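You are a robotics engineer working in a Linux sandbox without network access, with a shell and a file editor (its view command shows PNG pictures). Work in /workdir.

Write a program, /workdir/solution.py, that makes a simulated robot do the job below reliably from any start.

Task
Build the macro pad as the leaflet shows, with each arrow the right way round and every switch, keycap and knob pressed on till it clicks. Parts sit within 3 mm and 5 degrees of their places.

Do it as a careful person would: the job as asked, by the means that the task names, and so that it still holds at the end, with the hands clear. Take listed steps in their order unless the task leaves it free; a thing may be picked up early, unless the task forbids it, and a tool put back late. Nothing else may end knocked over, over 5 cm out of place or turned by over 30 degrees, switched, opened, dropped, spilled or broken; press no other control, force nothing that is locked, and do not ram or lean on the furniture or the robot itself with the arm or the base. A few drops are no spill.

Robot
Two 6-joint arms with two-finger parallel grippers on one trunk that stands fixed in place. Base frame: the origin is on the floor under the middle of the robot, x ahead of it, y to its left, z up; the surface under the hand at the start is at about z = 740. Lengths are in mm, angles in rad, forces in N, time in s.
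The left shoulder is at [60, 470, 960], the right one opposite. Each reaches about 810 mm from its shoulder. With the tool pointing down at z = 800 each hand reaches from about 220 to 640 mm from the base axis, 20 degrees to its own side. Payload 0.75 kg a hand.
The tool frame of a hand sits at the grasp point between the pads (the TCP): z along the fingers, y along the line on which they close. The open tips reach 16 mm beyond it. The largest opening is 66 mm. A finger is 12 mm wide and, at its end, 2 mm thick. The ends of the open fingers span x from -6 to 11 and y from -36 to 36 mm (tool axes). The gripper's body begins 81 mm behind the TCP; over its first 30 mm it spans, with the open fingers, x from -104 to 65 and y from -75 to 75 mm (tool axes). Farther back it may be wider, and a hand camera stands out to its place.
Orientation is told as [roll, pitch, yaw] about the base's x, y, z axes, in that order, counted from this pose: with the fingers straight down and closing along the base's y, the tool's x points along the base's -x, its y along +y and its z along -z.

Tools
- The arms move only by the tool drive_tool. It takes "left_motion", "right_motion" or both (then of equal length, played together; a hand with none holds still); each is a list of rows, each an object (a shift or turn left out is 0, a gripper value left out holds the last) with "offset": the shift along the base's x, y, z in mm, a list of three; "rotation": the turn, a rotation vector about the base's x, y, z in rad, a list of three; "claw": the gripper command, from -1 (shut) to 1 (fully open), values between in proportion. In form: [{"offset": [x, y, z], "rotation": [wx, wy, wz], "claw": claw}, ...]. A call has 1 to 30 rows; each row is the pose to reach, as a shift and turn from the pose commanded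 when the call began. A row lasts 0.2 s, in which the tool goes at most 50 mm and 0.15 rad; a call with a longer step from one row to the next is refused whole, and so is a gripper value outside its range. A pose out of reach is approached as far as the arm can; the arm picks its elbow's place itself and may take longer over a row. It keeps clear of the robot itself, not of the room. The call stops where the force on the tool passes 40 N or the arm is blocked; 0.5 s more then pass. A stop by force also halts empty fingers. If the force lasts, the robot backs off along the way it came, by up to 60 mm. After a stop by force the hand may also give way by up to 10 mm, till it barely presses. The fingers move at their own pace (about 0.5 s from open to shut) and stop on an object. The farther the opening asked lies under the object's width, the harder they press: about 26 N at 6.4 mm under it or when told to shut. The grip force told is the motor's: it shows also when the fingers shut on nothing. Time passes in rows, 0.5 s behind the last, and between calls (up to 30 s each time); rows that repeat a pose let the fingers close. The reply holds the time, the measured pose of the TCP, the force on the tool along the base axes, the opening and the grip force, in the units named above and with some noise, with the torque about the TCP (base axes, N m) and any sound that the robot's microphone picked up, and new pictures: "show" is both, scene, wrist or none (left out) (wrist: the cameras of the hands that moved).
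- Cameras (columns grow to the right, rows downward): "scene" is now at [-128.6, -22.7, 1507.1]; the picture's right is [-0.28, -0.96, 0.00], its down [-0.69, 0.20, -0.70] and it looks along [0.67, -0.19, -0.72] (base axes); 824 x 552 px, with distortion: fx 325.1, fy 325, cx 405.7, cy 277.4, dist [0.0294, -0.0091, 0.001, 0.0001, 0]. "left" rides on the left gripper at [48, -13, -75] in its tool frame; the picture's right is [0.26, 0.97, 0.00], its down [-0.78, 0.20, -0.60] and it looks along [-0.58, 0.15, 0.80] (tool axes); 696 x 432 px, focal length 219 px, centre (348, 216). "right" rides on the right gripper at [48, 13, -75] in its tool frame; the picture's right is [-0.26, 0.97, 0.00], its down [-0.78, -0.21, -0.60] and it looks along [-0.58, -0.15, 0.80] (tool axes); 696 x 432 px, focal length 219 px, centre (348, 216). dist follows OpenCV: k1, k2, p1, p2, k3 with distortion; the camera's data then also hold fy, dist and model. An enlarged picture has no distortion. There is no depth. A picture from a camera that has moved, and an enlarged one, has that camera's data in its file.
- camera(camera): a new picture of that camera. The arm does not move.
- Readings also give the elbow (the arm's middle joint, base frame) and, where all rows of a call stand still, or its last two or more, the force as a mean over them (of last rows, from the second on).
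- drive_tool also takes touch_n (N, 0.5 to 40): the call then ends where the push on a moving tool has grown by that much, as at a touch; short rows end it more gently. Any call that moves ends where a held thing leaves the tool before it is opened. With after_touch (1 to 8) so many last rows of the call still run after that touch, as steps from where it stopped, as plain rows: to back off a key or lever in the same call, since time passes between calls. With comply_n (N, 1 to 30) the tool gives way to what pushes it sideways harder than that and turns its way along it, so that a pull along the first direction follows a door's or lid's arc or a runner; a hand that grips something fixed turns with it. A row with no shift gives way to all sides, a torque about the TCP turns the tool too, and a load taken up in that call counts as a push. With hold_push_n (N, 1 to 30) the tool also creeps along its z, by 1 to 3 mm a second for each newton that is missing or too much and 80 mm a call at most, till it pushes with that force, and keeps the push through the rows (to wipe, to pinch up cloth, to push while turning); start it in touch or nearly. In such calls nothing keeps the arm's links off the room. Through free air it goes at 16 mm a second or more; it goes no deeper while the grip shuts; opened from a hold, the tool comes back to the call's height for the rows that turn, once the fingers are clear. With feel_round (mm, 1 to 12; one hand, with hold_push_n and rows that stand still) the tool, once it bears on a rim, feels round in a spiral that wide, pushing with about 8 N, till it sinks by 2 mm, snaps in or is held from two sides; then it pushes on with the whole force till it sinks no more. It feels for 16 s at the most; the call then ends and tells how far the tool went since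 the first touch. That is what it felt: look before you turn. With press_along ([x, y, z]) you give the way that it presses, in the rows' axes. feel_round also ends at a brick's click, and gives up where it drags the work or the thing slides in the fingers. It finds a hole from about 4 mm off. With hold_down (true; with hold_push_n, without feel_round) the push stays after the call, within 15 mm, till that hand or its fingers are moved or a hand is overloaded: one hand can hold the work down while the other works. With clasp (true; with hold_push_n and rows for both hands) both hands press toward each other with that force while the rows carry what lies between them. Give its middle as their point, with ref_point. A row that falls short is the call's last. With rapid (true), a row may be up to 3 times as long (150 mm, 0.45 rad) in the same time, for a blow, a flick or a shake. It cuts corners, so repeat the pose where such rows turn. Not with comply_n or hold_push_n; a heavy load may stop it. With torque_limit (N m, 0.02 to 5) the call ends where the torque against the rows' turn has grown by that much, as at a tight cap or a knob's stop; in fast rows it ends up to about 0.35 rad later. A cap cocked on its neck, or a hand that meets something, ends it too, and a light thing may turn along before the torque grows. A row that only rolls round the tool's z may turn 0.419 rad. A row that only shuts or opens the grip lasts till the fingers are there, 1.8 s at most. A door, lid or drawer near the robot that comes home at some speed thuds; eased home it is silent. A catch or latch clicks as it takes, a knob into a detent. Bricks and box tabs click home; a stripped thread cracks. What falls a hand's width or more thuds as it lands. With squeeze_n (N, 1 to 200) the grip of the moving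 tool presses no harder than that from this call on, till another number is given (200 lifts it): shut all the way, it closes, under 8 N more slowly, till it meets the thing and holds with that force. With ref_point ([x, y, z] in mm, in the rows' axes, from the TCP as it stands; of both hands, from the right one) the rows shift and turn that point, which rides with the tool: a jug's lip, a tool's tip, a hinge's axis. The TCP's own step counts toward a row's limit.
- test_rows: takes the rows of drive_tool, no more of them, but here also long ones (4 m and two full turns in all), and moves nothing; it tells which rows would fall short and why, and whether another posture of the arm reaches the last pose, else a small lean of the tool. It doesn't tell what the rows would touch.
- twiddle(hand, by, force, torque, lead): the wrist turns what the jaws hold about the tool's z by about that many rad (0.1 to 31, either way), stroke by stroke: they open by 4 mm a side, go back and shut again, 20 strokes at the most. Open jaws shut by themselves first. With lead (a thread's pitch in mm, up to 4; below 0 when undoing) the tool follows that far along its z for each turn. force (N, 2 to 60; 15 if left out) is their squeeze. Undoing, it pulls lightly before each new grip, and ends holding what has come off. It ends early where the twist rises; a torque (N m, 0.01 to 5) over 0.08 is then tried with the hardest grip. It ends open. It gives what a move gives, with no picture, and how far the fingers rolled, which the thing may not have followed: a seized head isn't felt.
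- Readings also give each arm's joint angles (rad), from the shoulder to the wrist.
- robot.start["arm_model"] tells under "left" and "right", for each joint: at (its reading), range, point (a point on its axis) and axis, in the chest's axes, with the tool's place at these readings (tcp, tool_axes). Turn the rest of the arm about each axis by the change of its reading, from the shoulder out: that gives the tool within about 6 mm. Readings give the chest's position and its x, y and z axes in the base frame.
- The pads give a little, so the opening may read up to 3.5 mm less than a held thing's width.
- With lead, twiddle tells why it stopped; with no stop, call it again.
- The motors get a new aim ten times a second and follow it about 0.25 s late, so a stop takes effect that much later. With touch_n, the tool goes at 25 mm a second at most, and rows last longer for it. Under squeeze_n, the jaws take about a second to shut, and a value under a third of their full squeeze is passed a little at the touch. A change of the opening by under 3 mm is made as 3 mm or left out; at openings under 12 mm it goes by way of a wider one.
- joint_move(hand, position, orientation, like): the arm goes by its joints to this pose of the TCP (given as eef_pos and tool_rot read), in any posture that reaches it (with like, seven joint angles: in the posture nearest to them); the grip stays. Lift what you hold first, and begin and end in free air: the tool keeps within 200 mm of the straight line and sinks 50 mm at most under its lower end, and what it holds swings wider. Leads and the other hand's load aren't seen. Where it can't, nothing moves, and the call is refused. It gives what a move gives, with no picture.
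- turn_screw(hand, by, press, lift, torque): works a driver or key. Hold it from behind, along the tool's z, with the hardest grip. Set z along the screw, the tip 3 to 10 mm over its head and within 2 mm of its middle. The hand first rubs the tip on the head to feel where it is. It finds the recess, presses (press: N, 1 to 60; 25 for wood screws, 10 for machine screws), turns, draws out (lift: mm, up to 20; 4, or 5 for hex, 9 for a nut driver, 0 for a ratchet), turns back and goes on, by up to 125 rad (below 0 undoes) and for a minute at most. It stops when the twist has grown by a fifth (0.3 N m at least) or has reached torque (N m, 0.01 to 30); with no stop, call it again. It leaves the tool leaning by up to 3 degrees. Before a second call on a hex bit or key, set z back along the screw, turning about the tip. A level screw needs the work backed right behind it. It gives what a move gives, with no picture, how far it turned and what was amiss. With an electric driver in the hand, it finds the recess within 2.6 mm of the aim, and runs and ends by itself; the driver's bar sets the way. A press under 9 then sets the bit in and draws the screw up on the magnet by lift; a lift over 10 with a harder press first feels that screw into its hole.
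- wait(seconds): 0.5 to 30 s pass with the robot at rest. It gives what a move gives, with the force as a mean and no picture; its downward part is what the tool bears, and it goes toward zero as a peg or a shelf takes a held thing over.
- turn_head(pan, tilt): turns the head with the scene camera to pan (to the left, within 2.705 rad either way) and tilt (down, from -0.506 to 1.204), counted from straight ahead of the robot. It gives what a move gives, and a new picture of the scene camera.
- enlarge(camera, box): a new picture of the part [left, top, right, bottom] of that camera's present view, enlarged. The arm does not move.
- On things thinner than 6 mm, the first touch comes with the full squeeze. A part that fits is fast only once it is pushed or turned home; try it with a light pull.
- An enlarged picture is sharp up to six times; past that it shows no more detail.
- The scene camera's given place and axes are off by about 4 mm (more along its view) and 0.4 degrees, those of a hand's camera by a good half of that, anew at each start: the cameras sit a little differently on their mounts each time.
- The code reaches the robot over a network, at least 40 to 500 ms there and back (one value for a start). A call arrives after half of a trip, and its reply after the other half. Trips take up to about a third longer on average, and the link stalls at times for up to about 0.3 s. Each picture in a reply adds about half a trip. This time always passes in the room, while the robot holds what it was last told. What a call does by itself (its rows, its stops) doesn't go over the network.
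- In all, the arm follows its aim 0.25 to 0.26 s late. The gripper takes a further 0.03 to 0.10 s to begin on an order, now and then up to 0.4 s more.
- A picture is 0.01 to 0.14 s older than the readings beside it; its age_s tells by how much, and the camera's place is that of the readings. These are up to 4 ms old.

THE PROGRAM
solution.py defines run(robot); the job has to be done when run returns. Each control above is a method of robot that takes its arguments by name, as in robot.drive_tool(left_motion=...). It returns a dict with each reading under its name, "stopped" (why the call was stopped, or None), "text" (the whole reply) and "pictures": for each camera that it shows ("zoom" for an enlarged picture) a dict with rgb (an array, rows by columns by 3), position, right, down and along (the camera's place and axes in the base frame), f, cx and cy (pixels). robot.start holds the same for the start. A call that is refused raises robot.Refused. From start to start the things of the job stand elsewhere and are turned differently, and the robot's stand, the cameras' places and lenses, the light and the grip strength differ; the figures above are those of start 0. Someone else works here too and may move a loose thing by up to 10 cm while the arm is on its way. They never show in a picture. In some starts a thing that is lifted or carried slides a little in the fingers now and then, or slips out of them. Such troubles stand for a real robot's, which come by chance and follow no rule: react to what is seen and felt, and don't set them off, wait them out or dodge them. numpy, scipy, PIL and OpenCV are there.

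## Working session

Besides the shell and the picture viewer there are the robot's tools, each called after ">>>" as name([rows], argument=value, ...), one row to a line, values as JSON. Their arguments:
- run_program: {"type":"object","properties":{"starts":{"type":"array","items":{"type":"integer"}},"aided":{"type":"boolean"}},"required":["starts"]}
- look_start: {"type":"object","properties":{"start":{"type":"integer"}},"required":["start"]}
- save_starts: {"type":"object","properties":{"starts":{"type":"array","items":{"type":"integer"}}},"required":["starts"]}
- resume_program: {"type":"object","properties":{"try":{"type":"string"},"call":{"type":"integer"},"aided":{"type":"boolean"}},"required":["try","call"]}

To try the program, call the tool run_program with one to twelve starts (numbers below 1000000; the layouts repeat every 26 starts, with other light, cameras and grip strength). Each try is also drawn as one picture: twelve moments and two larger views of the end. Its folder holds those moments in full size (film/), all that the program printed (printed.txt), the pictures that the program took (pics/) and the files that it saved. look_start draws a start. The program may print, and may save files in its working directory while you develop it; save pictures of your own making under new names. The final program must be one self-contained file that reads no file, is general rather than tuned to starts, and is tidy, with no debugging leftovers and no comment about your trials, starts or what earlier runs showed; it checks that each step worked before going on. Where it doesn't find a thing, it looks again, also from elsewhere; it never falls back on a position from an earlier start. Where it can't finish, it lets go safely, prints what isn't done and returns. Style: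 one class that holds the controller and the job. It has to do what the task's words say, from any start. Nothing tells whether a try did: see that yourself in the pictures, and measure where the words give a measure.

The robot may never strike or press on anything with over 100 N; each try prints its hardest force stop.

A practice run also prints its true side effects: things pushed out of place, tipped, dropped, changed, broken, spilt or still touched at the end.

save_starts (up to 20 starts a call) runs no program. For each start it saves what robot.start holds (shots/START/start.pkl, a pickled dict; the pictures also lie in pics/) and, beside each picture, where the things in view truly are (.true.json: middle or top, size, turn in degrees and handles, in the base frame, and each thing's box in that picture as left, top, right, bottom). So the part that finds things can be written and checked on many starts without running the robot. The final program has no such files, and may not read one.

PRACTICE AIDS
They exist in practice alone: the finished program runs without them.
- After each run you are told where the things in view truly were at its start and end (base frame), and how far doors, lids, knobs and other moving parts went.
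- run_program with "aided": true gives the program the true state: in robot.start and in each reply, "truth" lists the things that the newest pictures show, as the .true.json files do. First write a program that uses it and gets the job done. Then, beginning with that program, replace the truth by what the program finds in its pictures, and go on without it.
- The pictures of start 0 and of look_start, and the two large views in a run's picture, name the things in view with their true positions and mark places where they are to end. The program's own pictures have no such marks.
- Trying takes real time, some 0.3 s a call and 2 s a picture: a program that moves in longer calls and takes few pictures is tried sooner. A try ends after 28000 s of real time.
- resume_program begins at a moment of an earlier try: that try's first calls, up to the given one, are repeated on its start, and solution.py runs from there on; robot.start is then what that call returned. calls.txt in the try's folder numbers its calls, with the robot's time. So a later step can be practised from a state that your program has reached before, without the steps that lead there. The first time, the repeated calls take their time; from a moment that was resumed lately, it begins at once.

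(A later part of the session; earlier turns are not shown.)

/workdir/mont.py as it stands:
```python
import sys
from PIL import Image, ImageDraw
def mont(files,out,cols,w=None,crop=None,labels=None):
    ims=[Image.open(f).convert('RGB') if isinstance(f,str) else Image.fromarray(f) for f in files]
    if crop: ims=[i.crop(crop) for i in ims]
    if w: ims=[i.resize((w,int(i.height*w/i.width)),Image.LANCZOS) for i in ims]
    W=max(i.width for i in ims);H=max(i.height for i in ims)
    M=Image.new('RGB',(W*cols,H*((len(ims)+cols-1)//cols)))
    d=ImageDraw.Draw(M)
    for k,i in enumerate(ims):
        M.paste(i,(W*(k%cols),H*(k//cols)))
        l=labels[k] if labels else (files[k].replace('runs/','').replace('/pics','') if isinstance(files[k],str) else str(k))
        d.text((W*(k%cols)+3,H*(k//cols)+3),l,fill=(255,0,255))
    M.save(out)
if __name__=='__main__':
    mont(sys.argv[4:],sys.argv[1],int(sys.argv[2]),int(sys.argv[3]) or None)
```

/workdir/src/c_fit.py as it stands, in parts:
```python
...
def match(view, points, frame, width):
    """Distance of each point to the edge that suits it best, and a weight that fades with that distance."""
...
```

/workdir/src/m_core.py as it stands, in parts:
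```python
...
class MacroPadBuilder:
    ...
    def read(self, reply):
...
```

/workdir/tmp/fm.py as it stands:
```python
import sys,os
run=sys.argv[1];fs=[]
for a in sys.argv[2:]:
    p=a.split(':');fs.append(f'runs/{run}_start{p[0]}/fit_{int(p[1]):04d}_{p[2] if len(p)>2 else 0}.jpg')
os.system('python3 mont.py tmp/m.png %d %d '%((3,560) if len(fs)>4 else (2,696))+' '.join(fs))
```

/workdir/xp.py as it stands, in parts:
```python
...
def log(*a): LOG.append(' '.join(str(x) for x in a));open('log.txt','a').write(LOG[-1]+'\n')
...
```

View /workdir/tmp/m.png

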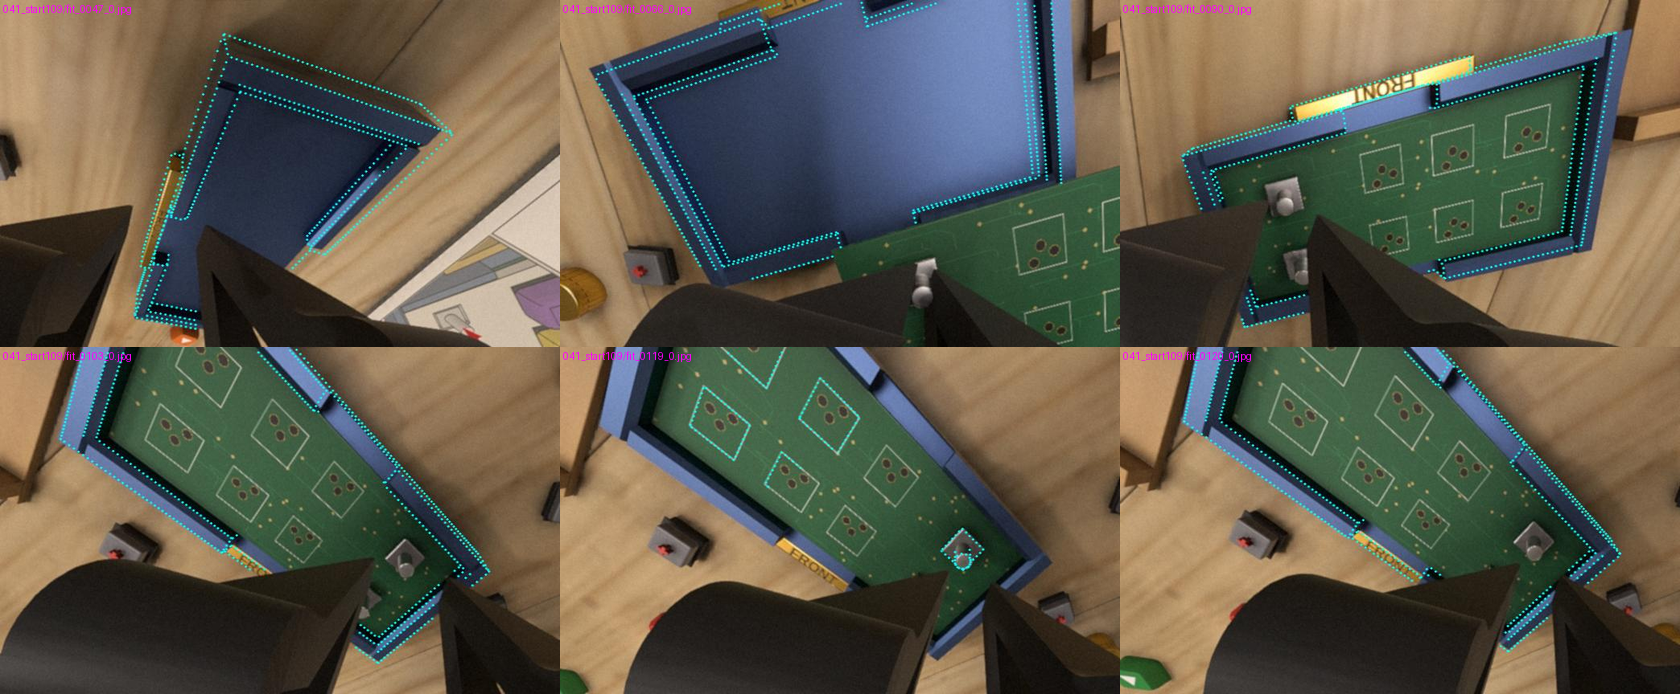

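```bash
cd /workdir && cat src/c_fit.py
```

```text
# ---------------------------------------------------------------- pictures and edge fitting

def view_of(picture):
    frame = np.eye(4)
    frame[:3, :3] = Rotation.from_matrix(np.c_[picture["right"], picture["down"], picture["along"]]).as_matrix()
    frame[:3, 3] = picture["position"]
    return Record(rgb=np.asarray(picture["rgb"]), frame=frame, f=float(picture["f"]),
                  middle=np.array([picture["cx"], picture["cy"]]) - 0.5, cues={}, screens=[], known=[])


def project(view, points):
    local = (np.asarray(points, float) - view.frame[:3, 3]) @ view.frame[:3, :3]
    return view.f * local[..., :2] / np.maximum(local[..., 2:], 1.0) + view.middle


def rays(view, pixels):
    pixels = np.asarray(pixels, float)
    return np.concatenate([(pixels - view.middle) / view.f, np.ones_like(pixels[..., :1])], -1) @ view.frame[:3, :3].T


def cropped(view, points, margin):
    """The part of a view round some points, with a margin in pixels."""
    pixels, size = project(view, points), np.array(view.rgb.shape[1::-1])
    left, top = np.clip(pixels.min(0) - margin, 0, size - 16).astype(int)
    right, bottom = np.clip(pixels.max(0) + margin, (left + 16, top + 16), size).astype(int)
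    return Record(**{**vars(view), "rgb": view.rgb[top:bottom, left:right], "middle": view.middle - (left, top), "cues": {}})


def stitched(views):
    """One view from several enlarged pictures of a camera that stood still."""
    f = min(view.f for view in views)
    spans = [(np.array([(0, 0), view.rgb.shape[1::-1]]) - view.middle) * f / view.f for view in views]
    middle = -np.min(spans, (0, 1))
    width, height = (np.max(spans, (0, 1)) + middle).astype(int)
    rgb = np.zeros((height, width, 3), np.uint8)
    for view in views:
        warp = np.c_[f / view.f * np.eye(2), middle - f / view.f * view.middle]
        cv2.warpAffine(view.rgb, warp, (width, height), rgb, borderMode=cv2.BORDER_TRANSPARENT)
    return Record(rgb=rgb, frame=views[0].frame, f=f, middle=middle, cues={}, screens=[], known=[])


def on_level(view, pixels, height):
    ray = rays(view, pixels)
    return view.frame[:3, 3] + ray * ((height - view.frame[2, 3]) / np.minimum(ray[..., 2:], -1e-3))


def inside(view, pixels, margin=0):
    rows, columns = view.rgb.shape[:2]
    return np.all((pixels >= margin) & (pixels <= [columns - 1 - margin, rows - 1 - margin]), axis=-1)


def hidden(points, eye, solids):
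    """Which points are screened from the eye by one of the convex solids (given by their planes)."""
    result = np.zeros(len(points), bool)
    for planes in solids:
        start = points @ planes[:, :3].T + planes[:, 3]
        slope = (planes[:, :3] @ eye + planes[:, 3]) - start
        cross = -start / np.where(np.abs(slope) < 1e-9, 1e-9, slope)
        enter = np.where(slope < 0, cross, 0).max(1)
        leave = np.where(slope >= 0, cross, 1).min(1)
        result |= np.maximum(enter, 0) < leave
    return result


def beside_screens(view, points, normals, offsets):
    """Which edges, at so many pixels along the normals from some points, touch something that stands in front."""
    eye = view.frame[:3, 3]
    per_pixel = normals @ view.frame[:3, :2].T * ((points - eye) @ view.frame[:3, 2:3]) / view.f
    return np.any([hidden(points + (offsets + side) * per_pixel, eye, view.screens) for side in (-2.5, 2.5)], 0)


def unexplained(view):
    """Which pixels lie off the edges of the things that are known to be in a view."""
    if "unexplained" not in view.cues:
        mask = np.ones(view.rgb.shape[:2], np.float32)
        for point in view.known:
            radius = round(0.6 * view.f / norm(point - view.frame[:3, 3]))
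            cv2.circle(mask, np.rint(project(view, point)).astype(int).tolist(), radius, 0, -1)
        view.cues["unexplained"] = mask
    return view.cues["unexplained"]


def values_at(image, pixels):
    pixels = np.clip(np.rint(pixels), 0, np.subtract(image.shape[1::-1], 1)).astype(int)
    return image[pixels[..., 1], pixels[..., 0]]


def edge_points(view, shape, frame, spacing):
    """Visible points on a shape's edges, about `spacing` pixels apart; an edge's cue is higher on its left."""
    world = apply(frame, shape.corners)
    pixels = project(view, world)
    chains = [(shape.lines[:, :2], shape.lines[:, 2])] if len(shape.lines) else []
    for members, cue in shape.outlines:
        ring = members[cv2.convexHull(pixels[members].astype(np.float32), clockwise=True, returnPoints=False)[:, 0]]
        chains.append((np.c_[ring, np.roll(ring, -1)], np.full(len(ring), cue)))
    ends, cues = (np.concatenate(column) for column in zip(*chains))
    along = pixels[ends[:, 1]] - pixels[ends[:, 0]]
    length = np.minimum(norm(along), 2000)
    total = np.cumsum(length)
    marks = np.arange(spacing / 2, total[-1], spacing)
    which = np.searchsorted(total, marks)
    share = 1 - (total[which] - marks) / length[which]
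    ends, cues, along = ends[which], cues[which], along[which]
    local = shape.corners[ends[:, 0]] * (1 - share[:, None]) + shape.corners[ends[:, 1]] * share[:, None]
    world = apply(frame, local)
    eye = view.frame[:3, 3]
    keep = inside(view, project(view, world), 3) & ((world - eye) @ view.frame[:3, 2] > 20)
    keep[keep] = ~hidden(local[keep], apply(inverse(frame), eye), shape.solids)
    normal = np.c_[along[:, 1], -along[:, 0]] / norm(along)[:, None]
    keep[keep] = ~beside_screens(view, world[keep], normal[keep], 0.0)
    return Record(local=local[keep], normal=normal[keep], cues=cues[keep], ends=ends[keep], share=share[keep])


def cue_image(view, cue, blur):
    """The picture as one cue sees it, in logarithmic units so that the light's strength drops out."""
    name = CUES[cue]
    if (name, blur) not in view.cues:
        smooth = cv2.GaussianBlur(view.rgb.astype(np.float32), (0, 0), blur)
        view.cues[name, blur] = cue_value(name, np.log(smooth + 14))
    return view.cues[name, blur]


def cue_value(name, logs):
    if name == "any":
        return logs
    if name in CAP_TINTS:
        tint = np.stack([logs[..., 0] - logs[..., 1], logs[..., 2] - logs[..., 1]], -1)
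        return -np.minimum(norm(tint - np.float32(CAP_TINTS[name])), 0.9)
    return logs @ np.float32(CUE_WEIGHTS[name])


def responses(view, pixels, normal, cues, offsets, blur):
    """Edge strength at the given offsets along each point's normal."""
    result = np.zeros((len(pixels), len(offsets)), np.float32)
    tangent = np.c_[-normal[:, 1], normal[:, 0]]
    half = max(1.0, blur)
    for cue in np.unique(cues):
        group = cues == cue
        image = cue_image(view, cue, blur)

        def profile(shift):
            line = pixels[group, None] + (offsets + shift)[None, :, None] * normal[group, None]
            spots = [(line + side * tangent[group, None]).astype(np.float32) for side in (-1.5 * half, 0, 1.5 * half)]
            return sum(cv2.remap(image, spot, None, cv2.INTER_LINEAR, borderMode=cv2.BORDER_REPLICATE)
                       for spot in spots) / 3

        if CUES[cue] == "stripe":
            wide = 1.5 * half + 1
            result[group] = profile(0) - np.maximum(profile(wide), profile(-wide))
        elif CUES[cue] == "any":
            result[group] = 0.6 * norm(profile(half) - profile(-half))
        else:
            result[group] = profile(half) - profile(-half)
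    return result


def find_edges(view, shape, frame, reach, spacing):
    """For each visible edge point, the four best edges of the picture within `reach` pixels along its normal."""
    points = edge_points(view, shape, frame, spacing)
    points.pixels = project(view, apply(frame, points.local))
    blur = 0.8 if reach < 7 else 1.5
    step = blur / 1.6
    offsets = step * np.arange(-int(reach / step) - 1, int(reach / step) + 2)
    strength = responses(view, points.pixels, points.normal, points.cues, offsets, blur)
    before, here, after = strength[:, :-2], strength[:, 1:-1], strength[:, 2:]
    peaks = np.where((here >= before) & (here > after) & (here > 0.02), here, 0)
    fine = offsets[1:-1] + step * 0.5 * (after - before) / np.maximum(2 * here - before - after, 1e-6)
    best = np.argsort(-peaks, axis=1)[:, :4]
    peaks, fine = np.take_along_axis(peaks, best, 1), np.take_along_axis(fine, best, 1)
    peaks *= values_at(unexplained(view), points.pixels[:, None] + fine[..., None] * points.normal[:, None])
    which = np.nonzero(peaks)[0]
    peaks[peaks > 0] *= ~beside_screens(view, apply(frame, points.local[which]), points.normal[which], fine[peaks > 0, None])
    points.offsets = np.where(peaks > 0, fine, 99.0)
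    points.merit = peaks / (peaks + 0.08) * np.sqrt(peaks / peaks.max(1, initial=1e-6, keepdims=True))
    return points


def match(view, points, frame, width):
    """Distance of each point to the edge that suits it best, and a weight that fades with that distance."""
    shift = np.sum((project(view, apply(frame, points.local)) - points.pixels) * points.normal, 1)
    misses = points.offsets - shift[:, None]
    weights = points.merit / (1 + (misses / width) ** 2) ** 2
    best = np.argmax(weights, 1)[:, None]
    return np.take_along_axis(misses, best, 1)[:, 0], np.take_along_axis(weights, best, 1)[:, 0]


def pixel_slopes(view, points, frame):
    """How each point moves along its normal with a shift and a turn of the frame."""
    world = apply(frame, points.local)
    local = (world - view.frame[:3, 3]) @ view.frame[:3, :3]
    depth = local[:, 2:]
    slope = np.c_[points.normal, -np.sum(points.normal * local[:, :2] / depth, 1)] * view.f / depth
    slope = slope @ view.frame[:3, :3].T
    return np.c_[slope, np.cross(world - frame[:3, 3], slope)]


def fit(views, shape, start, spread, reaches=(12, 6, 3), prior=None):
    """Refines a pose on the edges in some views. `spread` is the prior's covariance, or its six deviations."""
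    spread = np.asarray(spread, float)
    stiffness = np.linalg.inv(spread) if spread.ndim == 2 else np.diag(spread ** -2.0)
    prior = start if prior is None else prior
    frame, system = start, stiffness
    for reach in reaches:
        found = [find_edges(view, shape, frame, reach, 4.0) for view in views]
        for width in np.geomspace(reach / 2, max(reach / 5, 0.9), 5):
            system, pull = stiffness.copy(), stiffness @ gap(frame, prior)
            for view, points in zip(views, found):
                miss, weight = match(view, points, frame, width)
                slopes = pixel_slopes(view, points, frame)
                weighted = slopes.T * (weight / (4 + 2 * width ** 2))
                system += weighted @ slopes
                pull += weighted @ miss
            frame = moved(frame, np.linalg.solve(system, pull))
    weights = np.concatenate([match(view, points, frame, 2.0)[1] for view, points in zip(views, found)])
    fresh = np.concatenate([values_at(unexplained(view), points.pixels) > 0 for view, points in zip(views, found)])
    weights, cues = weights[fresh], np.concatenate([points.cues for points in found])[fresh]
    lacking = any(np.sum(cues == cue) > 12 and weights[cues == cue].mean() < 0.15 for cue in set(cues))
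    return Record(frame=frame, score=float(weights.mean()) if len(weights) > 12 else 0.0, count=len(weights),
                  lacking=lacking, firmness=system - stiffness, pull=stiffness @ gap(prior, frame))


def search(view, shape, starts, reach, coarse=3, keep=3):
    """Slides the edges of each starting pose over the picture; gives the best few poses, shifted sideways."""
    small = shrunk(view, coarse)
    span = int(reach / coarse) + 1
    size = 2 * span + 1
    results = []
    for start in starts:
        points = edge_points(small, shape, start, 3.0)
        if len(points.cues) < 12:
            continue
        pixels = np.rint(project(small, apply(start, points.local))).astype(int)
        sectors = np.rint(np.arctan2(points.normal[:, 1], points.normal[:, 0]) * 8 / np.pi).astype(int) % 16
        votes = np.zeros((size, size), np.float32)
        for (column, row), cue, sector in zip(pixels, points.cues, sectors):
            votes += edge_map(small, cue, sector, span)[row:row + size, column:column + size]
        _, top, _, spot = cv2.minMaxLoc(votes)
        depth = (start[:3, 3] - view.frame[:3, 3]) @ view.frame[:3, 2]
        shift = view.frame[:3, :2] @ (np.array(spot) - span) * depth / small.f
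        results.append((top / (len(pixels) + 10), moved(start, shift)))
    return [frame for _, frame in sorted(results, key=lambda result: -result[0])[:keep]]


def shrunk(view, factor):
    if ("shrunk", factor) not in view.cues:
        rgb = cv2.resize(view.rgb, None, fx=1 / factor, fy=1 / factor, interpolation=cv2.INTER_AREA)
        view.cues["shrunk", factor] = Record(rgb=rgb, frame=view.frame, f=view.f / factor, cues={}, known=view.known,
                                             middle=(view.middle + 0.5) / factor - 0.5)
    small = view.cues["shrunk", factor]
    small.screens = view.screens
    return small


def edge_map(view, cue, sector, border):
    """How well each pixel suits an edge of this cue whose normal points into one of 16 sectors."""
    key = ("map", cue, sector, border)
    if key not in view.cues:
        image = cue_image(view, cue, 0.7)
        right, down = np.cos(sector * np.pi / 8), np.sin(sector * np.pi / 8)
        slope_right, slope_down = (cv2.Sobel(image, cv2.CV_32F, *order) / 4 for order in ((1, 0), (0, 1)))
        across, along = right * slope_right + down * slope_down, right * slope_down - down * slope_right
        if CUES[cue] == "any":
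            strength = 0.6 * (norm(across) - norm(along))
        elif CUES[cue] == "stripe":
            strength = 2 * (image - cv2.GaussianBlur(image, (0, 0), 2))
        else:
            strength = across - np.abs(along)
        strength = np.maximum(strength, 0) * unexplained(view)
        merit = cv2.GaussianBlur(cv2.dilate(strength / (strength + 0.15), np.ones((2, 2))), (0, 0), 0.7)
        view.cues[key] = np.pad(merit.astype(np.float32), border)
    return view.cues[key]
```

```bash
cd /workdir && cat > tmp/chi.py <<'E'
import re,glob,sys,numpy as np
rows=[]
for d in sorted(glob.glob('runs/03[7-9]_start*')+glob.glob('runs/04*_start*')):
    try: L=open(d+'/log.txt').read().split('\n')
    except: continue
    for l in L:
        m=re.match(r'\s+fit (\d+) (\d+) ([\d.]+) (\d+) \[(.*)\] sd \[(.*)\]',l)
        if m:
            g=np.array(m[5].split(),float);s=np.array(m[6].split(),float)
            rows.append((d[5:],int(m[1]),int(m[2]),float(m[3]),int(m[4]),g,s))
for name,sel in (('case',lambda r:r[2]==86),('pad',lambda r:r[2]>200),('board',lambda r:r[2]==112)):
    R=[r for r in rows if sel(r) and r[6][3]<1.5]
    if not R: continue
    sc=np.array([r[3] for r in R]);z=np.array([abs(r[5][2])/r[6][2] for r in R])
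    print(name,len(R),'score pct',np.percentile(sc,[1,5,25,50,75]).round(2),'z/sd pct',np.percentile(z,[50,90,97,99]).round(1))
    for r in R:
        if abs(r[5][2])/r[6][2]>2.6 or r[3]<0.46: print('  ',r[0],r[1],r[3],r[4],r[5],r[6])
print(sorted(set(r[2] for r in rows)))
E
python3 tmp/chi.py | cut -c1-150 | head -70; cat src/b_shapes.py | sed -n 1,95p
```

```text
case 171 score pct [0.08 0.44 0.57 0.62 0.66] z/sd pct [0.5 1.4 2.2 3.3]
   039_start60 16 0.16 562 [-7.   7.3 22.6  0.6  0.5  0.7] [3.1 2.2 6.4 1.  0.9 0.5]
   039_start60 24 0.17 503 [ 6.6 14.2  9.7 -1.7  1.6 -0.6] [2.6 2.2 3.6 0.7 0.8 0.5]
   039_start60 50 0.11 630 [ 3.1 13.7 -2.7  0.3 -0.   0.2] [2.8 3.1 1.4 0.3 0.4 1.2]
   039_start63 34 0.0 0 [0. 0. 0. 0. 0. 0.] [2.3 2.3 1.  0.3 0.3 1.2]
   039_start63 47 0.0 0 [0. 0. 0. 0. 0. 0.] [2.4 2.3 1.  0.3 0.3 1.2]
   040_start83 69 0.67 713 [-0.1 -3.3  2.9 -0.7 -0.1  0.3] [2.4 2.3 0.9 0.3 0.3 1.2]
   041_start109 24 0.44 697 [ 2.6 -2.4  3.3 -1.1 -0.9 -0.1] [1.8 2.3 2.2 0.7 0.7 0.4]
   041_start109 47 0.44 796 [ 5.4 -2.9  5.5 -0.3  0.4  0.1] [2.4 2.4 1.2 0.3 0.4 1.2]
   041_start109 66 0.41 922 [ 1.9 -4.6 -2.5 -0.1 -0.1 -0.7] [2.4 2.4 1.  0.3 0.3 1.2]
   041_start109 79 0.44 906 [ 3.1 -5.2 -0.7 -0.2  0.5  0.7] [2.4 2.4 1.  0.3 0.3 1.2]
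   041_start109 90 0.41 831 [-1.4  1.3 -0.4 -0.4 -0.4 -0.9] [2.3 2.3 0.8 0.3 0.3 1.2]
pad 991 score pct [0.2  0.48 0.57 0.61 0.66] z/sd pct [0.3 1.  1.6 2.4]
   037_start27 781 0.15 1080 [-0.7 -0.7 -0.3  0.   0.   0.5] [2.3 2.3 0.7 0.2 0.2 1.2]
   037_start44 990 0.16 1787 [2.8 8.3 1.4 0.2 0.  0.2] [2.3 2.3 0.6 0.2 0.2 1.2]
   037_start47 966 0.14 1379 [ 0.2 -0.6 -0.1  0.   0.1  1.1] [2.3 2.3 0.7 0.2 0.2 1.2]
   037_start47 979 0.2 1385 [-7.2  7.4 -1.2  0.1 -0.2  0.4] [2.3 2.3 0.7 0.3 0.3 1.2]
   037_start47 1006 0.19 1414 [-6.4  6.9 -1.1 -0.1 -0.4  0.2] [2.3 2.3 0.7 0.3 0.3 1.2]
   037_start47 1019 0.2 1412 [-7.   7.4 -1.6 -0.2 -0.5  0.1] [2.3 2.3 0.7 0.3 0.3 1.2]
   037_start47 1046 0.2 1425 [-6.2  6.8 -0.8 -0.  -0.3  0.4] [2.3 2.3 0.7 0.3 0.3 1.2]
   037_start47 1059 0.2 1432 [-3.5  3.8  0.1  0.1 -0.1  0.4] [2.3 2.3 0.7 0.3 0.3 1.2]
   037_start47 1086 0.2 1425 [-7.1  7.2 -1.1  0.1 -0.2  0.3] [2.3 2.3 0.7 0.3 0.3 1.2]
   037_start47 1099 0.19 1405 [-6.5  6.9 -1.  -0.1 -0.4  0.3] [2.3 2.3 0.7 0.3 0.3 1.2]
   037_start47 1123 0.19 1396 [-6.8  7.1 -0.8 -0.  -0.3  0.4] [2.3 2.3 0.7 0.3 0.3 1.2]
   039_start58 355 0.45 1033 [-1.2 -0.9 -0.9 -0.2  0.   0. ] [2.4 2.3 0.7 0.2 0.2 1.2]
   040_start79 415 0.25 1393 [ 1.3  2.3 -0.8  0.1  0.1  0.3] [2.4 2.3 0.7 0.3 0.3 1.2]
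   040_start87 307 0.13 1175 [ 7.2 -0.4  0.4  0.   0.   3.1] [2.3 2.3 0.7 0.3 0.3 1.2]
   041_start105 452 0.44 607 [-0.1  1.2 -0.6  0.3 -0.  -0. ] [1.3 1.3 0.9 0.3 0.3 0.6]
   041_start108 501 0.45 1700 [ 0.3  0.5  0.9  0.1 -0.2  0. ] [1.3 1.2 0.7 0.3 0.3 0.6]
   041_start109 297 0.39 935 [-1.7 -0.6 -0.7  0.6  0.6  0.3] [1.4 1.4 1.  0.3 0.3 0.6]
   041_start109 299 0.43 941 [-1.   1.4 -2.5  0.4  0.3  1. ] [1.7 1.7 0.9 0.3 0.3 0.8]
   041_start109 317 0.44 1252 [-0.5 -0.4 -0.6  0.2 -0.6 -0.3] [2.3 2.3 0.7 0.3 0.3 1.2]
   041_start109 363 0.53 2107 [-2.  -0.2 -3.8 -0.1  0.5  0.2] [1.3 1.3 0.9 0.3 0.3 0.6]
   041_start109 365 0.58 1691 [ 3.1 -2.5  3.2 -0.3  0.4  0.1] [1.2 1.3 0.8 0.3 0.3 0.6]
   041_start109 483 0.53 1880 [-0.5  0.  -2.4  0.6  0.9  0.1] [1.2 1.2 0.9 0.3 0.3 0.6]
   041_start109 714 0.45 1216 [-0.6 -1.9 -0.  -0.4  0.1 -0.4] [2.3 2.3 0.7 0.3 0.3 1.2]
   041_start109 807 0.47 1293 [-0.6 -0.2 -2.7  0.1  0.9 -0.1] [1.2 1.2 0.9 0.3 0.3 0.6]
   041_start109 809 0.48 1343 [ 1.2 -3.1  2.3 -0.6 -0.2  0.2] [1.1 1.2 0.7 0.3 0.3 0.6]
   041_start113 216 0.45 1011 [-0.5 -0.8  0.9 -0.3 -0.1  0.2] [1.3 1.2 0.8 0.3 0.3 0.6]
   041_start118 167 0.53 945 [ 1.2 -0.9  2.9  0.1 -0.3 -0.4] [1.5 1.4 1.  0.3 0.3 0.6]
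   041_start118 353 0.37 909 [-2.2  0.6  0.8 -0.2 -0.1  0.2] [2.3 2.3 0.7 0.3 0.3 1.2]
   041_start118 400 0.3 1033 [-2.5 -0.6  1.5  0.2  0.   0.2] [1.5 1.5 0.8 0.3 0.3 0.7]
   041_start118 408 0.28 1057 [-1.8  0.2  1.2  0.   0.1  0.2] [1.7 1.6 0.9 0.3 0.3 0.9]
   041_start118 411 0.21 1141 [-4.5  4.1  0.1  0.  -0.   0.4] [2.  2.  0.7 0.3 0.3 1.1]
   041_start118 413 0.36 800 [-1.3  0.1  0.9  0.1 -0.1  0.3] [2.2 2.2 0.9 0.3 0.3 1.2]
   041_start118 510 0.22 1341 [-1.6 -0.1  0.7  0.1 -0.2  0.4] [2.4 2.4 0.9 0.3 0.3 1.4]
   041_start118 514 0.26 1457 [-2.3  0.4  0.8  0.3  0.1  0.3] [2.7 2.6 0.7 0.3 0.3 1.5]
   041_start118 518 0.29 1176 [-1.6 -0.   1.2  0.   0.   0.2] [2.8 2.8 0.9 0.3 0.3 1.6]
   041_start118 521 0.35 728 [-1.9 -0.9  0.3 -0.  -0.2  0.3] [3.  3.  0.7 0.3 0.3 1.7]
   041_start118 525 0.23 1617 [-1.4 -0.9  1.5 -0.2  0.1  0. ] [3.2 3.2 0.9 0.3 0.3 1.8]
   041_start118 527 0.22 1031 [-1.  -1.   1.1  0.2  0.   0. ] [3.3 3.3 0.9 0.3 0.3 1.9]
   041_start118 529 0.16 1370 [-1.3 -0.9  1.   0.1 -0.3 -0.2] [3.5 3.5 0.9 0.3 0.3 2. ]
   041_start118 531 0.17 1249 [-1.2 -0.8 -0.3  0.1 -0.1 -0.2] [3.6 3.6 0.9 0.3 0.3 2. ]
   041_start118 534 0.31 1098 [-2.2 -1.2  0.4  0.2  0.1  0.3] [3.7 3.7 0.8 0.3 0.3 2.1]
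   041_start118 537 0.3 1670 [-1.9 -0.9 -4.5  0.1  0.7  0. ] [3.9 3.9 0.9 0.3 0.3 2.2]
   041_start118 539 0.26 1361 [-0.7 -1.2 -0.9 -0.1  0.   0.1] [4.  4.  0.9 0.3 0.3 2.3]
   041_start118 541 0.28 1279 [-1.3 -3.1  0.3  0.1  0.2  0.4] [4.1 4.2 0.8 0.3 0.3 2.3]
   041_start118 554 0.31 1116 [-2.3  0.4  0.2 -0.   0.1  0.3] [4.6 4.6 0.7 0.3 0.3 2.6]
   041_start123 605 0.45 1481 [-0.4 -0.   0.5  0.6  0.   0.2] [1.3 1.3 0.9 0.3 0.3 0.6]
   041_start123 607 0.45 1935 [ 0.  -1.8 -1.  -0.7 -0.6 -0. ] [1.2 1.3 0.7 0.3 0.3 0.6]
board 108 score pct [0.45 0.57 0.63 0.68 0.71] z/sd pct [0.4 1.1 1.8 2.2]
   037_start47 34 0.17 149 [ 0.6 -0.  -0.4  0.4  1.4 -0.3] [1.  0.8 1.4 0.9 1.7 0.9]
   039_start63 64 0.67 577 [ 1.3 -0.1 -3.7 -0.4 -0.1  0.1] [3.3 3.4 1.  0.4 0.4 2.6]
   041_start109 26 0.44 582 [ 6.4 -4.3  2.6 -2.4  2.6  0.1] [1.5 1.6 2.2 1.2 1.1 0.3]
[36, 67, 68, 71, 72, 86, 96, 100, 112, 120, 160, 192, 198, 234, 354, 474, 594, 714, 834, 954, 1021, 1025, 1088, 1096, 1155, 1156, 1167, 1168, 1184, 11


# ---------------------------------------------------------------- shapes of the parts and the fingers

CAP_TINTS = {"red": (1.12, -0.13), "orange": (0.61, -0.82), "yellow": (0.19, -1.42),
             "green": (-0.67, -0.59), "blue": (-0.38, 0.54), "purple": (0.4, 0.63)}
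TINTS = {**CAP_TINTS, "gold": (0.24, -0.76), "case": (-0.19, 0.31), "board": (-0.6, -0.38), "grey": (0.04, -0.03)}
CUE_WEIGHTS = {"white": (0, 0.3, 0.7), "dark": (-0.4, -0.4, -0.2), "light": (0.3, 0.3, 0.4), "stem": (1.4, -0.7, -0.7),
               "navy": (-1, 0, 1), "board": (-1, 1, 0), "stripe": (0.7, 0, 0.3), "gold": (0.5, 0.5, -1)}
CUES = ["any", *CUE_WEIGHTS, *CAP_TINTS]

CAP_MARKS = {"red": "dot", "orange": np.pi / 2, "yellow": "square", "green": np.pi, "blue": -np.pi / 2, "purple": 0.0}
KEY_SPOTS = [(x, y) for y in (13.5, -13.5) for x in (-46.0, -21.0, 4.0)]
KNOB_SPOTS = {"gold": (40.0, 13.5), "silver": (40.0, -13.5)}
CASE_FLOOR, CASE_RIM, BOARD_TOP, CAP_SEAT, KNOB_SEAT = 11.9, 20.6, 13.9, 23.3, 21.1
FINGERTIP = 16.0


def rectangle(width, depth, z, x=0.0, y=0.0):
    return np.array([[x + sx * width / 2, y + sy * depth / 2, z] for sx, sy in ((-1, -1), (1, -1), (1, 1), (-1, 1))])


def block(width, depth, bottom, top, x=0.0, y=0.0):
    return np.r_[rectangle(width, depth, bottom, x, y), rectangle(width, depth, top, x, y)]


def circle(radius, z, x=0.0, y=0.0, count=32):
    angles = np.arange(count) * 2 * np.pi / count
    return np.c_[x + radius * np.cos(angles), y + radius * np.sin(angles), np.full(count, z)]


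def rounded(width, radius, z):
    angles = np.arange(4)[:, None] * np.pi / 2 + np.linspace(0, np.pi / 2, 4)
    middles = (width / 2 - radius) * np.array([[1, 1], [-1, 1], [-1, -1], [1, -1]])
    rim = middles[:, None] + radius * np.stack([np.cos(angles), np.sin(angles)], -1)
    return np.c_[rim.reshape(-1, 2), np.full(16, z)]


def planes_of(corners, margin=-0.12):
    planes = np.unique(ConvexHull(corners).equations.round(4), axis=0)
    return planes - [0, 0, 0, margin]


def placed(solids, frame):
    back = inverse(frame)
    return [planes @ back for planes in solids]


def make_shape(solids=(), outlines=(), loops=(), strokes=()):
    """Solids screen what is behind them; outlines of convex bodies, closed loops and open strokes are the edges."""
    corners, lines, hulls = [], [], []
    for kind, items in (("outline", outlines), ("loop", loops), ("stroke", strokes)):
        for points, cue in items:
            members = np.arange(len(points)) + len(corners)
            corners.extend(points)
            if kind == "outline":
                hulls.append((members, CUES.index(cue)))
            else:
                pairs = list(zip(members, np.roll(members, -1)))
                lines.extend((a, b, CUES.index(cue)) for a, b in (pairs if kind == "loop" else pairs[:-1]))
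    return Record(corners=np.array(corners, float), lines=np.array(lines, int).reshape(-1, 3), outlines=hulls,
                  solids=[planes_of(points) for points in solids])


def combined(members):
    """One shape from several, each given with its pose."""
    whole = Record(corners=np.zeros((0, 3)), lines=np.zeros((0, 3), int), outlines=[], solids=[])
    for shape, frame in members:
        first = len(whole.corners)
        whole.corners = np.r_[whole.corners, apply(frame, shape.corners)]
        whole.lines = np.r_[whole.lines, shape.lines + [first, first, 0]]
        whole.outlines += [(ring + first, cue) for ring, cue in shape.outlines]
        whole.solids += placed(shape.solids, frame)
    return whole


def plate_shape():
    body = block(124, 56, 0, 5)
    holes = [rectangle(14.5, 14.5, 5, *spot) for spot in KEY_SPOTS]
    holes += [rectangle(14, 14, 5, *spot) for spot in KNOB_SPOTS.values()]
    return make_shape([body], [], [(body[4:], "white")] + [(hole[::-1], "white") for hole in holes])


def board_shape():
    body = block(124, 56, 0, 2)
    cans = [block(12, 12, 2, 7, *spot) for spot in KNOB_SPOTS.values()]
    shafts = [np.r_[circle(3, 2, *spot, 12), circle(3, 18.6, *spot, 12)] for spot in KNOB_SPOTS.values()]
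    return make_shape([body] + cans + shafts, [(body, "board")] + [(shaft, "any") for shaft in shafts],
                      [(rectangle(14, 14, 2, *spot), "stripe") for spot in KEY_SPOTS]
                      + [(can[4:], "any") for can in cans] + [(shaft[12:], "any") for shaft in shafts])


def case_shape():
    long, wide, x, y, bevel, notch = 69.3, 35.3, 62.3, 28.3, 2.0, 15.0
    floor, rim, low = CASE_FLOOR, CASE_RIM, CASE_RIM - bevel
```

```bash
cd /workdir && sed -n 1,30p runs/041_start109/log.txt | grep -v adopt | cut -c1-140; sed -n 95,157p src/b_shapes.py; python3 tmp/fm.py 041 109:22 109:24 109:26 109:79
```

```text
      drv 3 [-0.8  0.5  0.6 -0.1 -0.3 -0.1] F [ 2.3 -0.3  1.5] o 66.0
      drv 4 [-0.4  1.3  1.3  0.1 -0.2  0.2] F [2.3 0.8 1.3] o 66.0
[11 10s] survey missing []
      drv 12 [ 0.3  0.4 -0.8 -0.1 -0.1 -0. ] F [0.  0.4 2.4] o 66.0
   fingers True [-2.01 -1.22 -3.93]
     fit 14 36 0.77 402 [12.  -1.1 -1.8 -0.5 -2.5  1.3] sd [14.4 15.9 13.1  3.6  3.3  4.2]
      drv 15 [-0.6 -0.4 -0.2  0.   0.1  0.1] F [0.5 0.7 1.9] o 66.0
     fit 16 86 0.66 443 [-4.3  2.2  2.2 -0.1  0.2 -0. ] sd [2.9 2.3 6.1 0.9 0.9 0.4]
      drv 17 [-0.4  0.5  0.5  0.1 -0.1  0.2] F [0.6 0.8 2.4] o 66.0
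     fit 18 112 0.77 87 [-1.5 -0.4  3.4  0.  -0.8 -0.1] sd [2.8 1.5 4.8 2.4 2.4 0.4]
      drv 19 [-0.6  0.7  1.4 -0.1 -0.3  0.1] F [2.7 0.1 0.9] o 66.0
      drv 20 [-0.5 -0.6 -1.8  0.2  0.1 -0.3] F [0.4 0.  0.9] o 66.0
   fingers True [-3.28  0.27  1.4 ]
     fit 22 36 0.65 407 [ 2.8 11.8 -3.9  1.   4.3  5.2] sd [14.4 15.9 15.   2.9  2.5  4.2]
      drv 23 [-1.2  0.8 -2.2  0.3  0.1  0.1] F [0.1 0.  1.4] o 66.0
     fit 24 86 0.44 697 [ 2.6 -2.4  3.3 -1.1 -0.9 -0.1] sd [1.8 2.3 2.2 0.7 0.7 0.4]
      drv 25 [ 0.8  0.3  0.6  0.1 -0.1  0.1] F [ 0.8 -1.3  1.1] o 66.0
     fit 26 112 0.44 582 [ 6.4 -4.3  2.6 -2.4  2.6  0.1] sd [1.5 1.6 2.2 1.2 1.1 0.3]
    floor, rim, low = CASE_FLOOR, CASE_RIM, CASE_RIM - bevel
    bar = block(59.4, 4.5, 0, floor, 0, -wide - 2.25)
    solids = [block(2 * long, 2 * wide, 0, floor), bar]
    lines = []
    strokes = [([[notch, wide, floor], [-notch, wide, floor]], "navy"),
               ([[-notch, -wide, floor], [notch, -wide, floor]], "navy")]
    for sx in (1, -1):
        end = ((long, floor), (long, rim), (x + bevel, rim), (x, low), (x, floor))
        side = ((wide, floor), (wide, rim), (y + bevel, rim), (y, low), (y, floor))
        solids.append(np.array([[sx * a, b, z] for b in (-wide, wide) for a, z in end]))
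        lines += [[[sx * a, -b, z], [sx * a, b, z]] for (a, z), (b, _) in zip(end[1:], side[1:])]
        strokes.append((sx * np.array([[long, -wide, 0], [long, wide, 0], [-long, wide, 0]]), "dark"))
        for sy in (1, -1):
            solids.append(np.array([[sx * a, sy * b, z] for a in (notch, long) for b, z in side]))
            lines += [[[sx * notch, sy * b, z] for b, z in side], [[sx * long, sy * wide, z] for z in (0, rim)]]
            lines += [[[sx * notch, sy * b, z], [sx * a, sy * b, z]]
                      for a, b, z in ((long, wide, rim), (x, y, low), (x, y, floor))]
    return make_shape(solids, [(bar, "gold")], [], strokes + [(line, "any") for line in lines])


def switch_shape():
    foot = np.r_[rounded(13.8, 0.5, 0.15), rounded(13.8, 0.5, 5)]
    flange = block(15.4, 15.4, 5.1, 6.4)
    housing = np.r_[rounded(13.2, 1, 6.4), rounded(13.4, 1, 10.2), rounded(12.6, 0.7, 11.05), rounded(11.5, 0.05, 11.4)]
    stem = [block(3.9, 1.1, 11.4, 15), block(1.1, 3.9, 11.4, 15)]
    return make_shape([foot, flange, housing] + stem,
                      [(foot, "dark"), (flange, "dark"), (housing, "any")] + [(bar, "stem") for bar in stem])


def cap_shape(colour):
    top, mark = 11.4, CAP_MARKS[colour]
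    body = np.r_[rounded(18.2, 2.6, 0), rounded(18, 2.6, 2.4), rounded(15.8, 2.4, top - 0.6), rounded(14, 1.5, top)]
    if mark == "dot":
        loop = (circle(3.4, top), "white")
    elif mark == "square":
        loop = (rectangle(6.1, 6.1, top), "dark")
    else:
        base = 0.6 * abs(np.sin(mark)) - 4.05
        loop = (apply(flat(0, 0, top, mark), [[3.95, 0, 0], [base, 4.35, 0], [base, -4.35, 0]]), "white")
    return make_shape([body], [(body, colour)], [loop, (rectangle(14.2, 14.2, 0), "any")])


def knob_shape():
    body = np.r_[circle(9.5, 0), circle(9.5, 14.9), circle(9.3, 15.4), circle(8.8, 15.6)]
    return make_shape([body], [(body, "any")], [(body[-32:], "any"), (circle(3.3, 0), "any")])


def finger_points(points, side, opening):
    """Points of a finger, given as x, depth behind its tip's gripping edge and z, in the tool frame."""
    return np.asarray(points, float) * [1, side, 1] + [0, side * opening / 2, 0]


def fingertips_shape(opening):
    rim = [[-8.4, 2.0, -4], [-1.4, 0, 16], [8.5, 0, 16], [8.5, 1.4, 16], [12.7, 10.1, -4]]
    return make_shape(strokes=[(finger_points(rim, side, opening), "any") for side in (1, -1)])


def finger_solids(opening, margin):
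    wedge = [[x, depth, z] for z, xs, depths in ((16, (-1.4, 8.5), (0, 1.4)), (-39, (-20.6, 20), (5.5, 24)))
             for x in xs for depth in depths]
    root = [[x, depth, z] for x, z in ((-24, -39), (20, -39), (27, -45), (28, -54), (20, -90), (-18, -90))
            for depth in (6.2, 27)]
    return [planes_of(finger_points(part, side, opening), margin) for side in (1, -1) for part in (wedge, root)]
```

View /workdir/tmp/m.png

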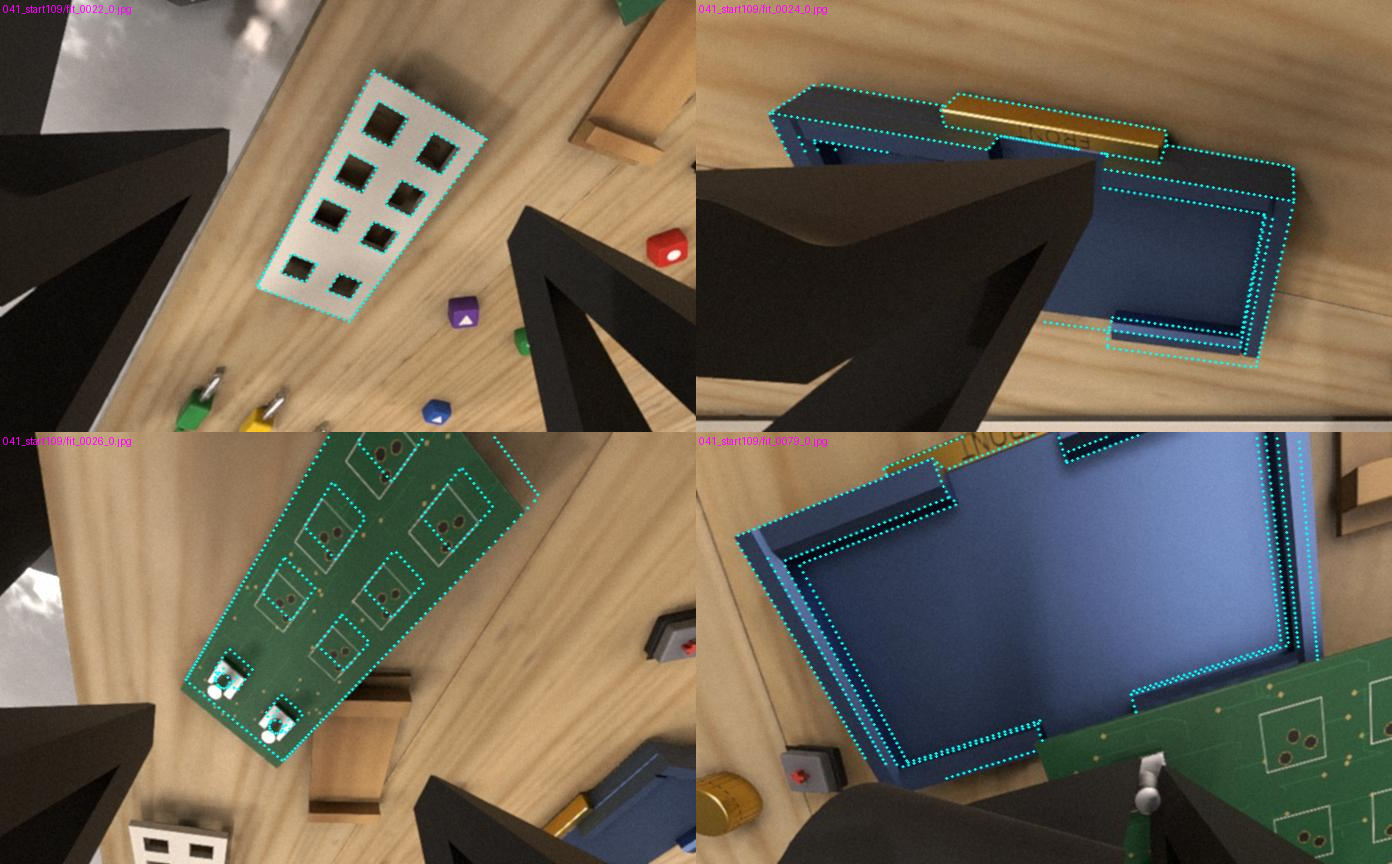

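```bash
cd /workdir && ls runs/041_start109/pics | sed -n 20,34p; head -c 700 runs/041_start109/pics/024_zoom.json 2>/dev/null; echo; sed -n 24,26p runs/041_start109/calls.txt | cut -c1-200; cat tmp/det2.py | head -30; cat dev.py | head -40
```

```text
012_zoom.png
015_zoom.json
015_zoom.png
016_zoom.json
016_zoom.png
018_zoom.json
018_zoom.png
022_zoom.json
022_zoom.png
027_zoom.json
027_zoom.png
028_zoom.json
028_zoom.png
031_zoom.json
031_zoom.png

24 53.6 s enlarge
25 59.7 s drive_tool
26 60.0 s enlarge
# survey on saved scenes of runs, with the state of the checkpoint before it
import sys,time;sys.path.insert(0,'/workdir')
from dev import *
for _f in sorted(glob.glob('/workdir/src/[m-z]_*.py')): pass
exec(compile(''.join(open(f).read() for f in sorted(glob.glob('/workdir/src/[m-z]_*.py'))),'core','exec'))
class B(MacroPadBuilder):
    def adopt(s,view,things,sightings):
        s.msg+=f' {things[0].name[:3]}:'+','.join(f'{int(100*f.score)}' for f in sightings[max(len(things)-1,0):len(things)+1]);super().adopt(view,things,sightings)
def builder(n=7):
    s=B(Record(start=pickle.load(open(f'/workdir/shots/{n}/start.pkl','rb'))));s.msg='';return s
def scene(run,n):
    f=f'{run}/scene_{n:04d}';fr,ff,mid=pickle.load(open(f+'.pkl','rb'));return Record(rgb=np.ascontiguousarray(cv2.imread(f+'.jpg')[...,::-1]),frame=fr,told=fr,f=ff,middle=mid,cues={},screens=[],known=[])
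if __name__=='__main__':
  for a in sys.argv[1:]:
    run,*ns=a.split(',');run='runs/'+run;_,_,T=run_data(run)
    for n in [int(x) for x in ns] or [int(f[-8:-4]) for f in sorted(glob.glob(run+'/scene_*.jpg'))]:
        s=builder();cks=[f for f in sorted(glob.glob(run+'/ck_*.ck')) if int(f[-7:-3])>=n] or sorted(glob.glob(run+'/ck_*.ck'))[-1:]
        old=pickle.load(open(cks[0],'rb'))
        for t,o in zip(s.things,old['things']):
            if o.seated: s.count_in(t)
        v=scene(run,n);v.eye=s.head;s.place_view(v);t0=time.time();s.find_things(v)
        print(run[-7:],n,f'{time.time()-t0:.0f}s',s.msg,'MISSING',[t.name for t in s.missing()],None if s.pad.frame is None else (s.pad.frame[:2,3].round(),round(np.degrees(yaw_of(s.pad.frame)))),[(t['centre'][:2],t['yaw']) for t in T.get(n,[]) if 'case' in t['name']])
import json,glob,pickle,os,sys,numpy as np,cv2
from PIL import Image
from mont import mont
np.set_printoptions(precision=3,suppress=True,linewidth=170)
for _f in sorted(glob.glob('/workdir/src/[a-l]_*.py')): exec(compile(open(_f).read(),_f,'exec'))
def load(f):
    j=json.load(open(f[:-4]+'.json')); j['rgb']=np.array(Image.open(f).convert('RGB')); return view_of(j)
def draw(view,shape,frame,img=None,col=(0,255,255),sp=5):
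    img=view.rgb.copy() if img is None else img
    p=edge_points(view,shape,frame,sp)
    for u in project(view,apply(frame,p.local)): cv2.circle(img,(int(u[0]*16),int(u[1]*16)),12,col,-1,cv2.LINE_AA,4)
    return img
def run_data(run):
    calls=[int(l.split()[0]) for l in open(run+'/calls.txt') if 'enlarge' in l and l[0].isdigit()]
    pics=dict(zip(calls,sorted(glob.glob(run+'/pics/*_zoom.png'),key=lambda f:int(os.path.basename(f).split('_')[0]))))
    T={};F={}
    if os.path.exists(run+'/truth.jsonl'):
        for l in open(run+'/truth.jsonl'): n,t=json.loads(l);T[n]=t
    for l in open(run+'/fits.jsonl'): r=json.loads(l);F.setdefault(r[0],[]).append(r[1:])
    return pics,F,T
import types;_m=types.ModuleType('padmod');_m.Record=Record;Record.__module__='padmod';sys.modules['padmod']=_m
```

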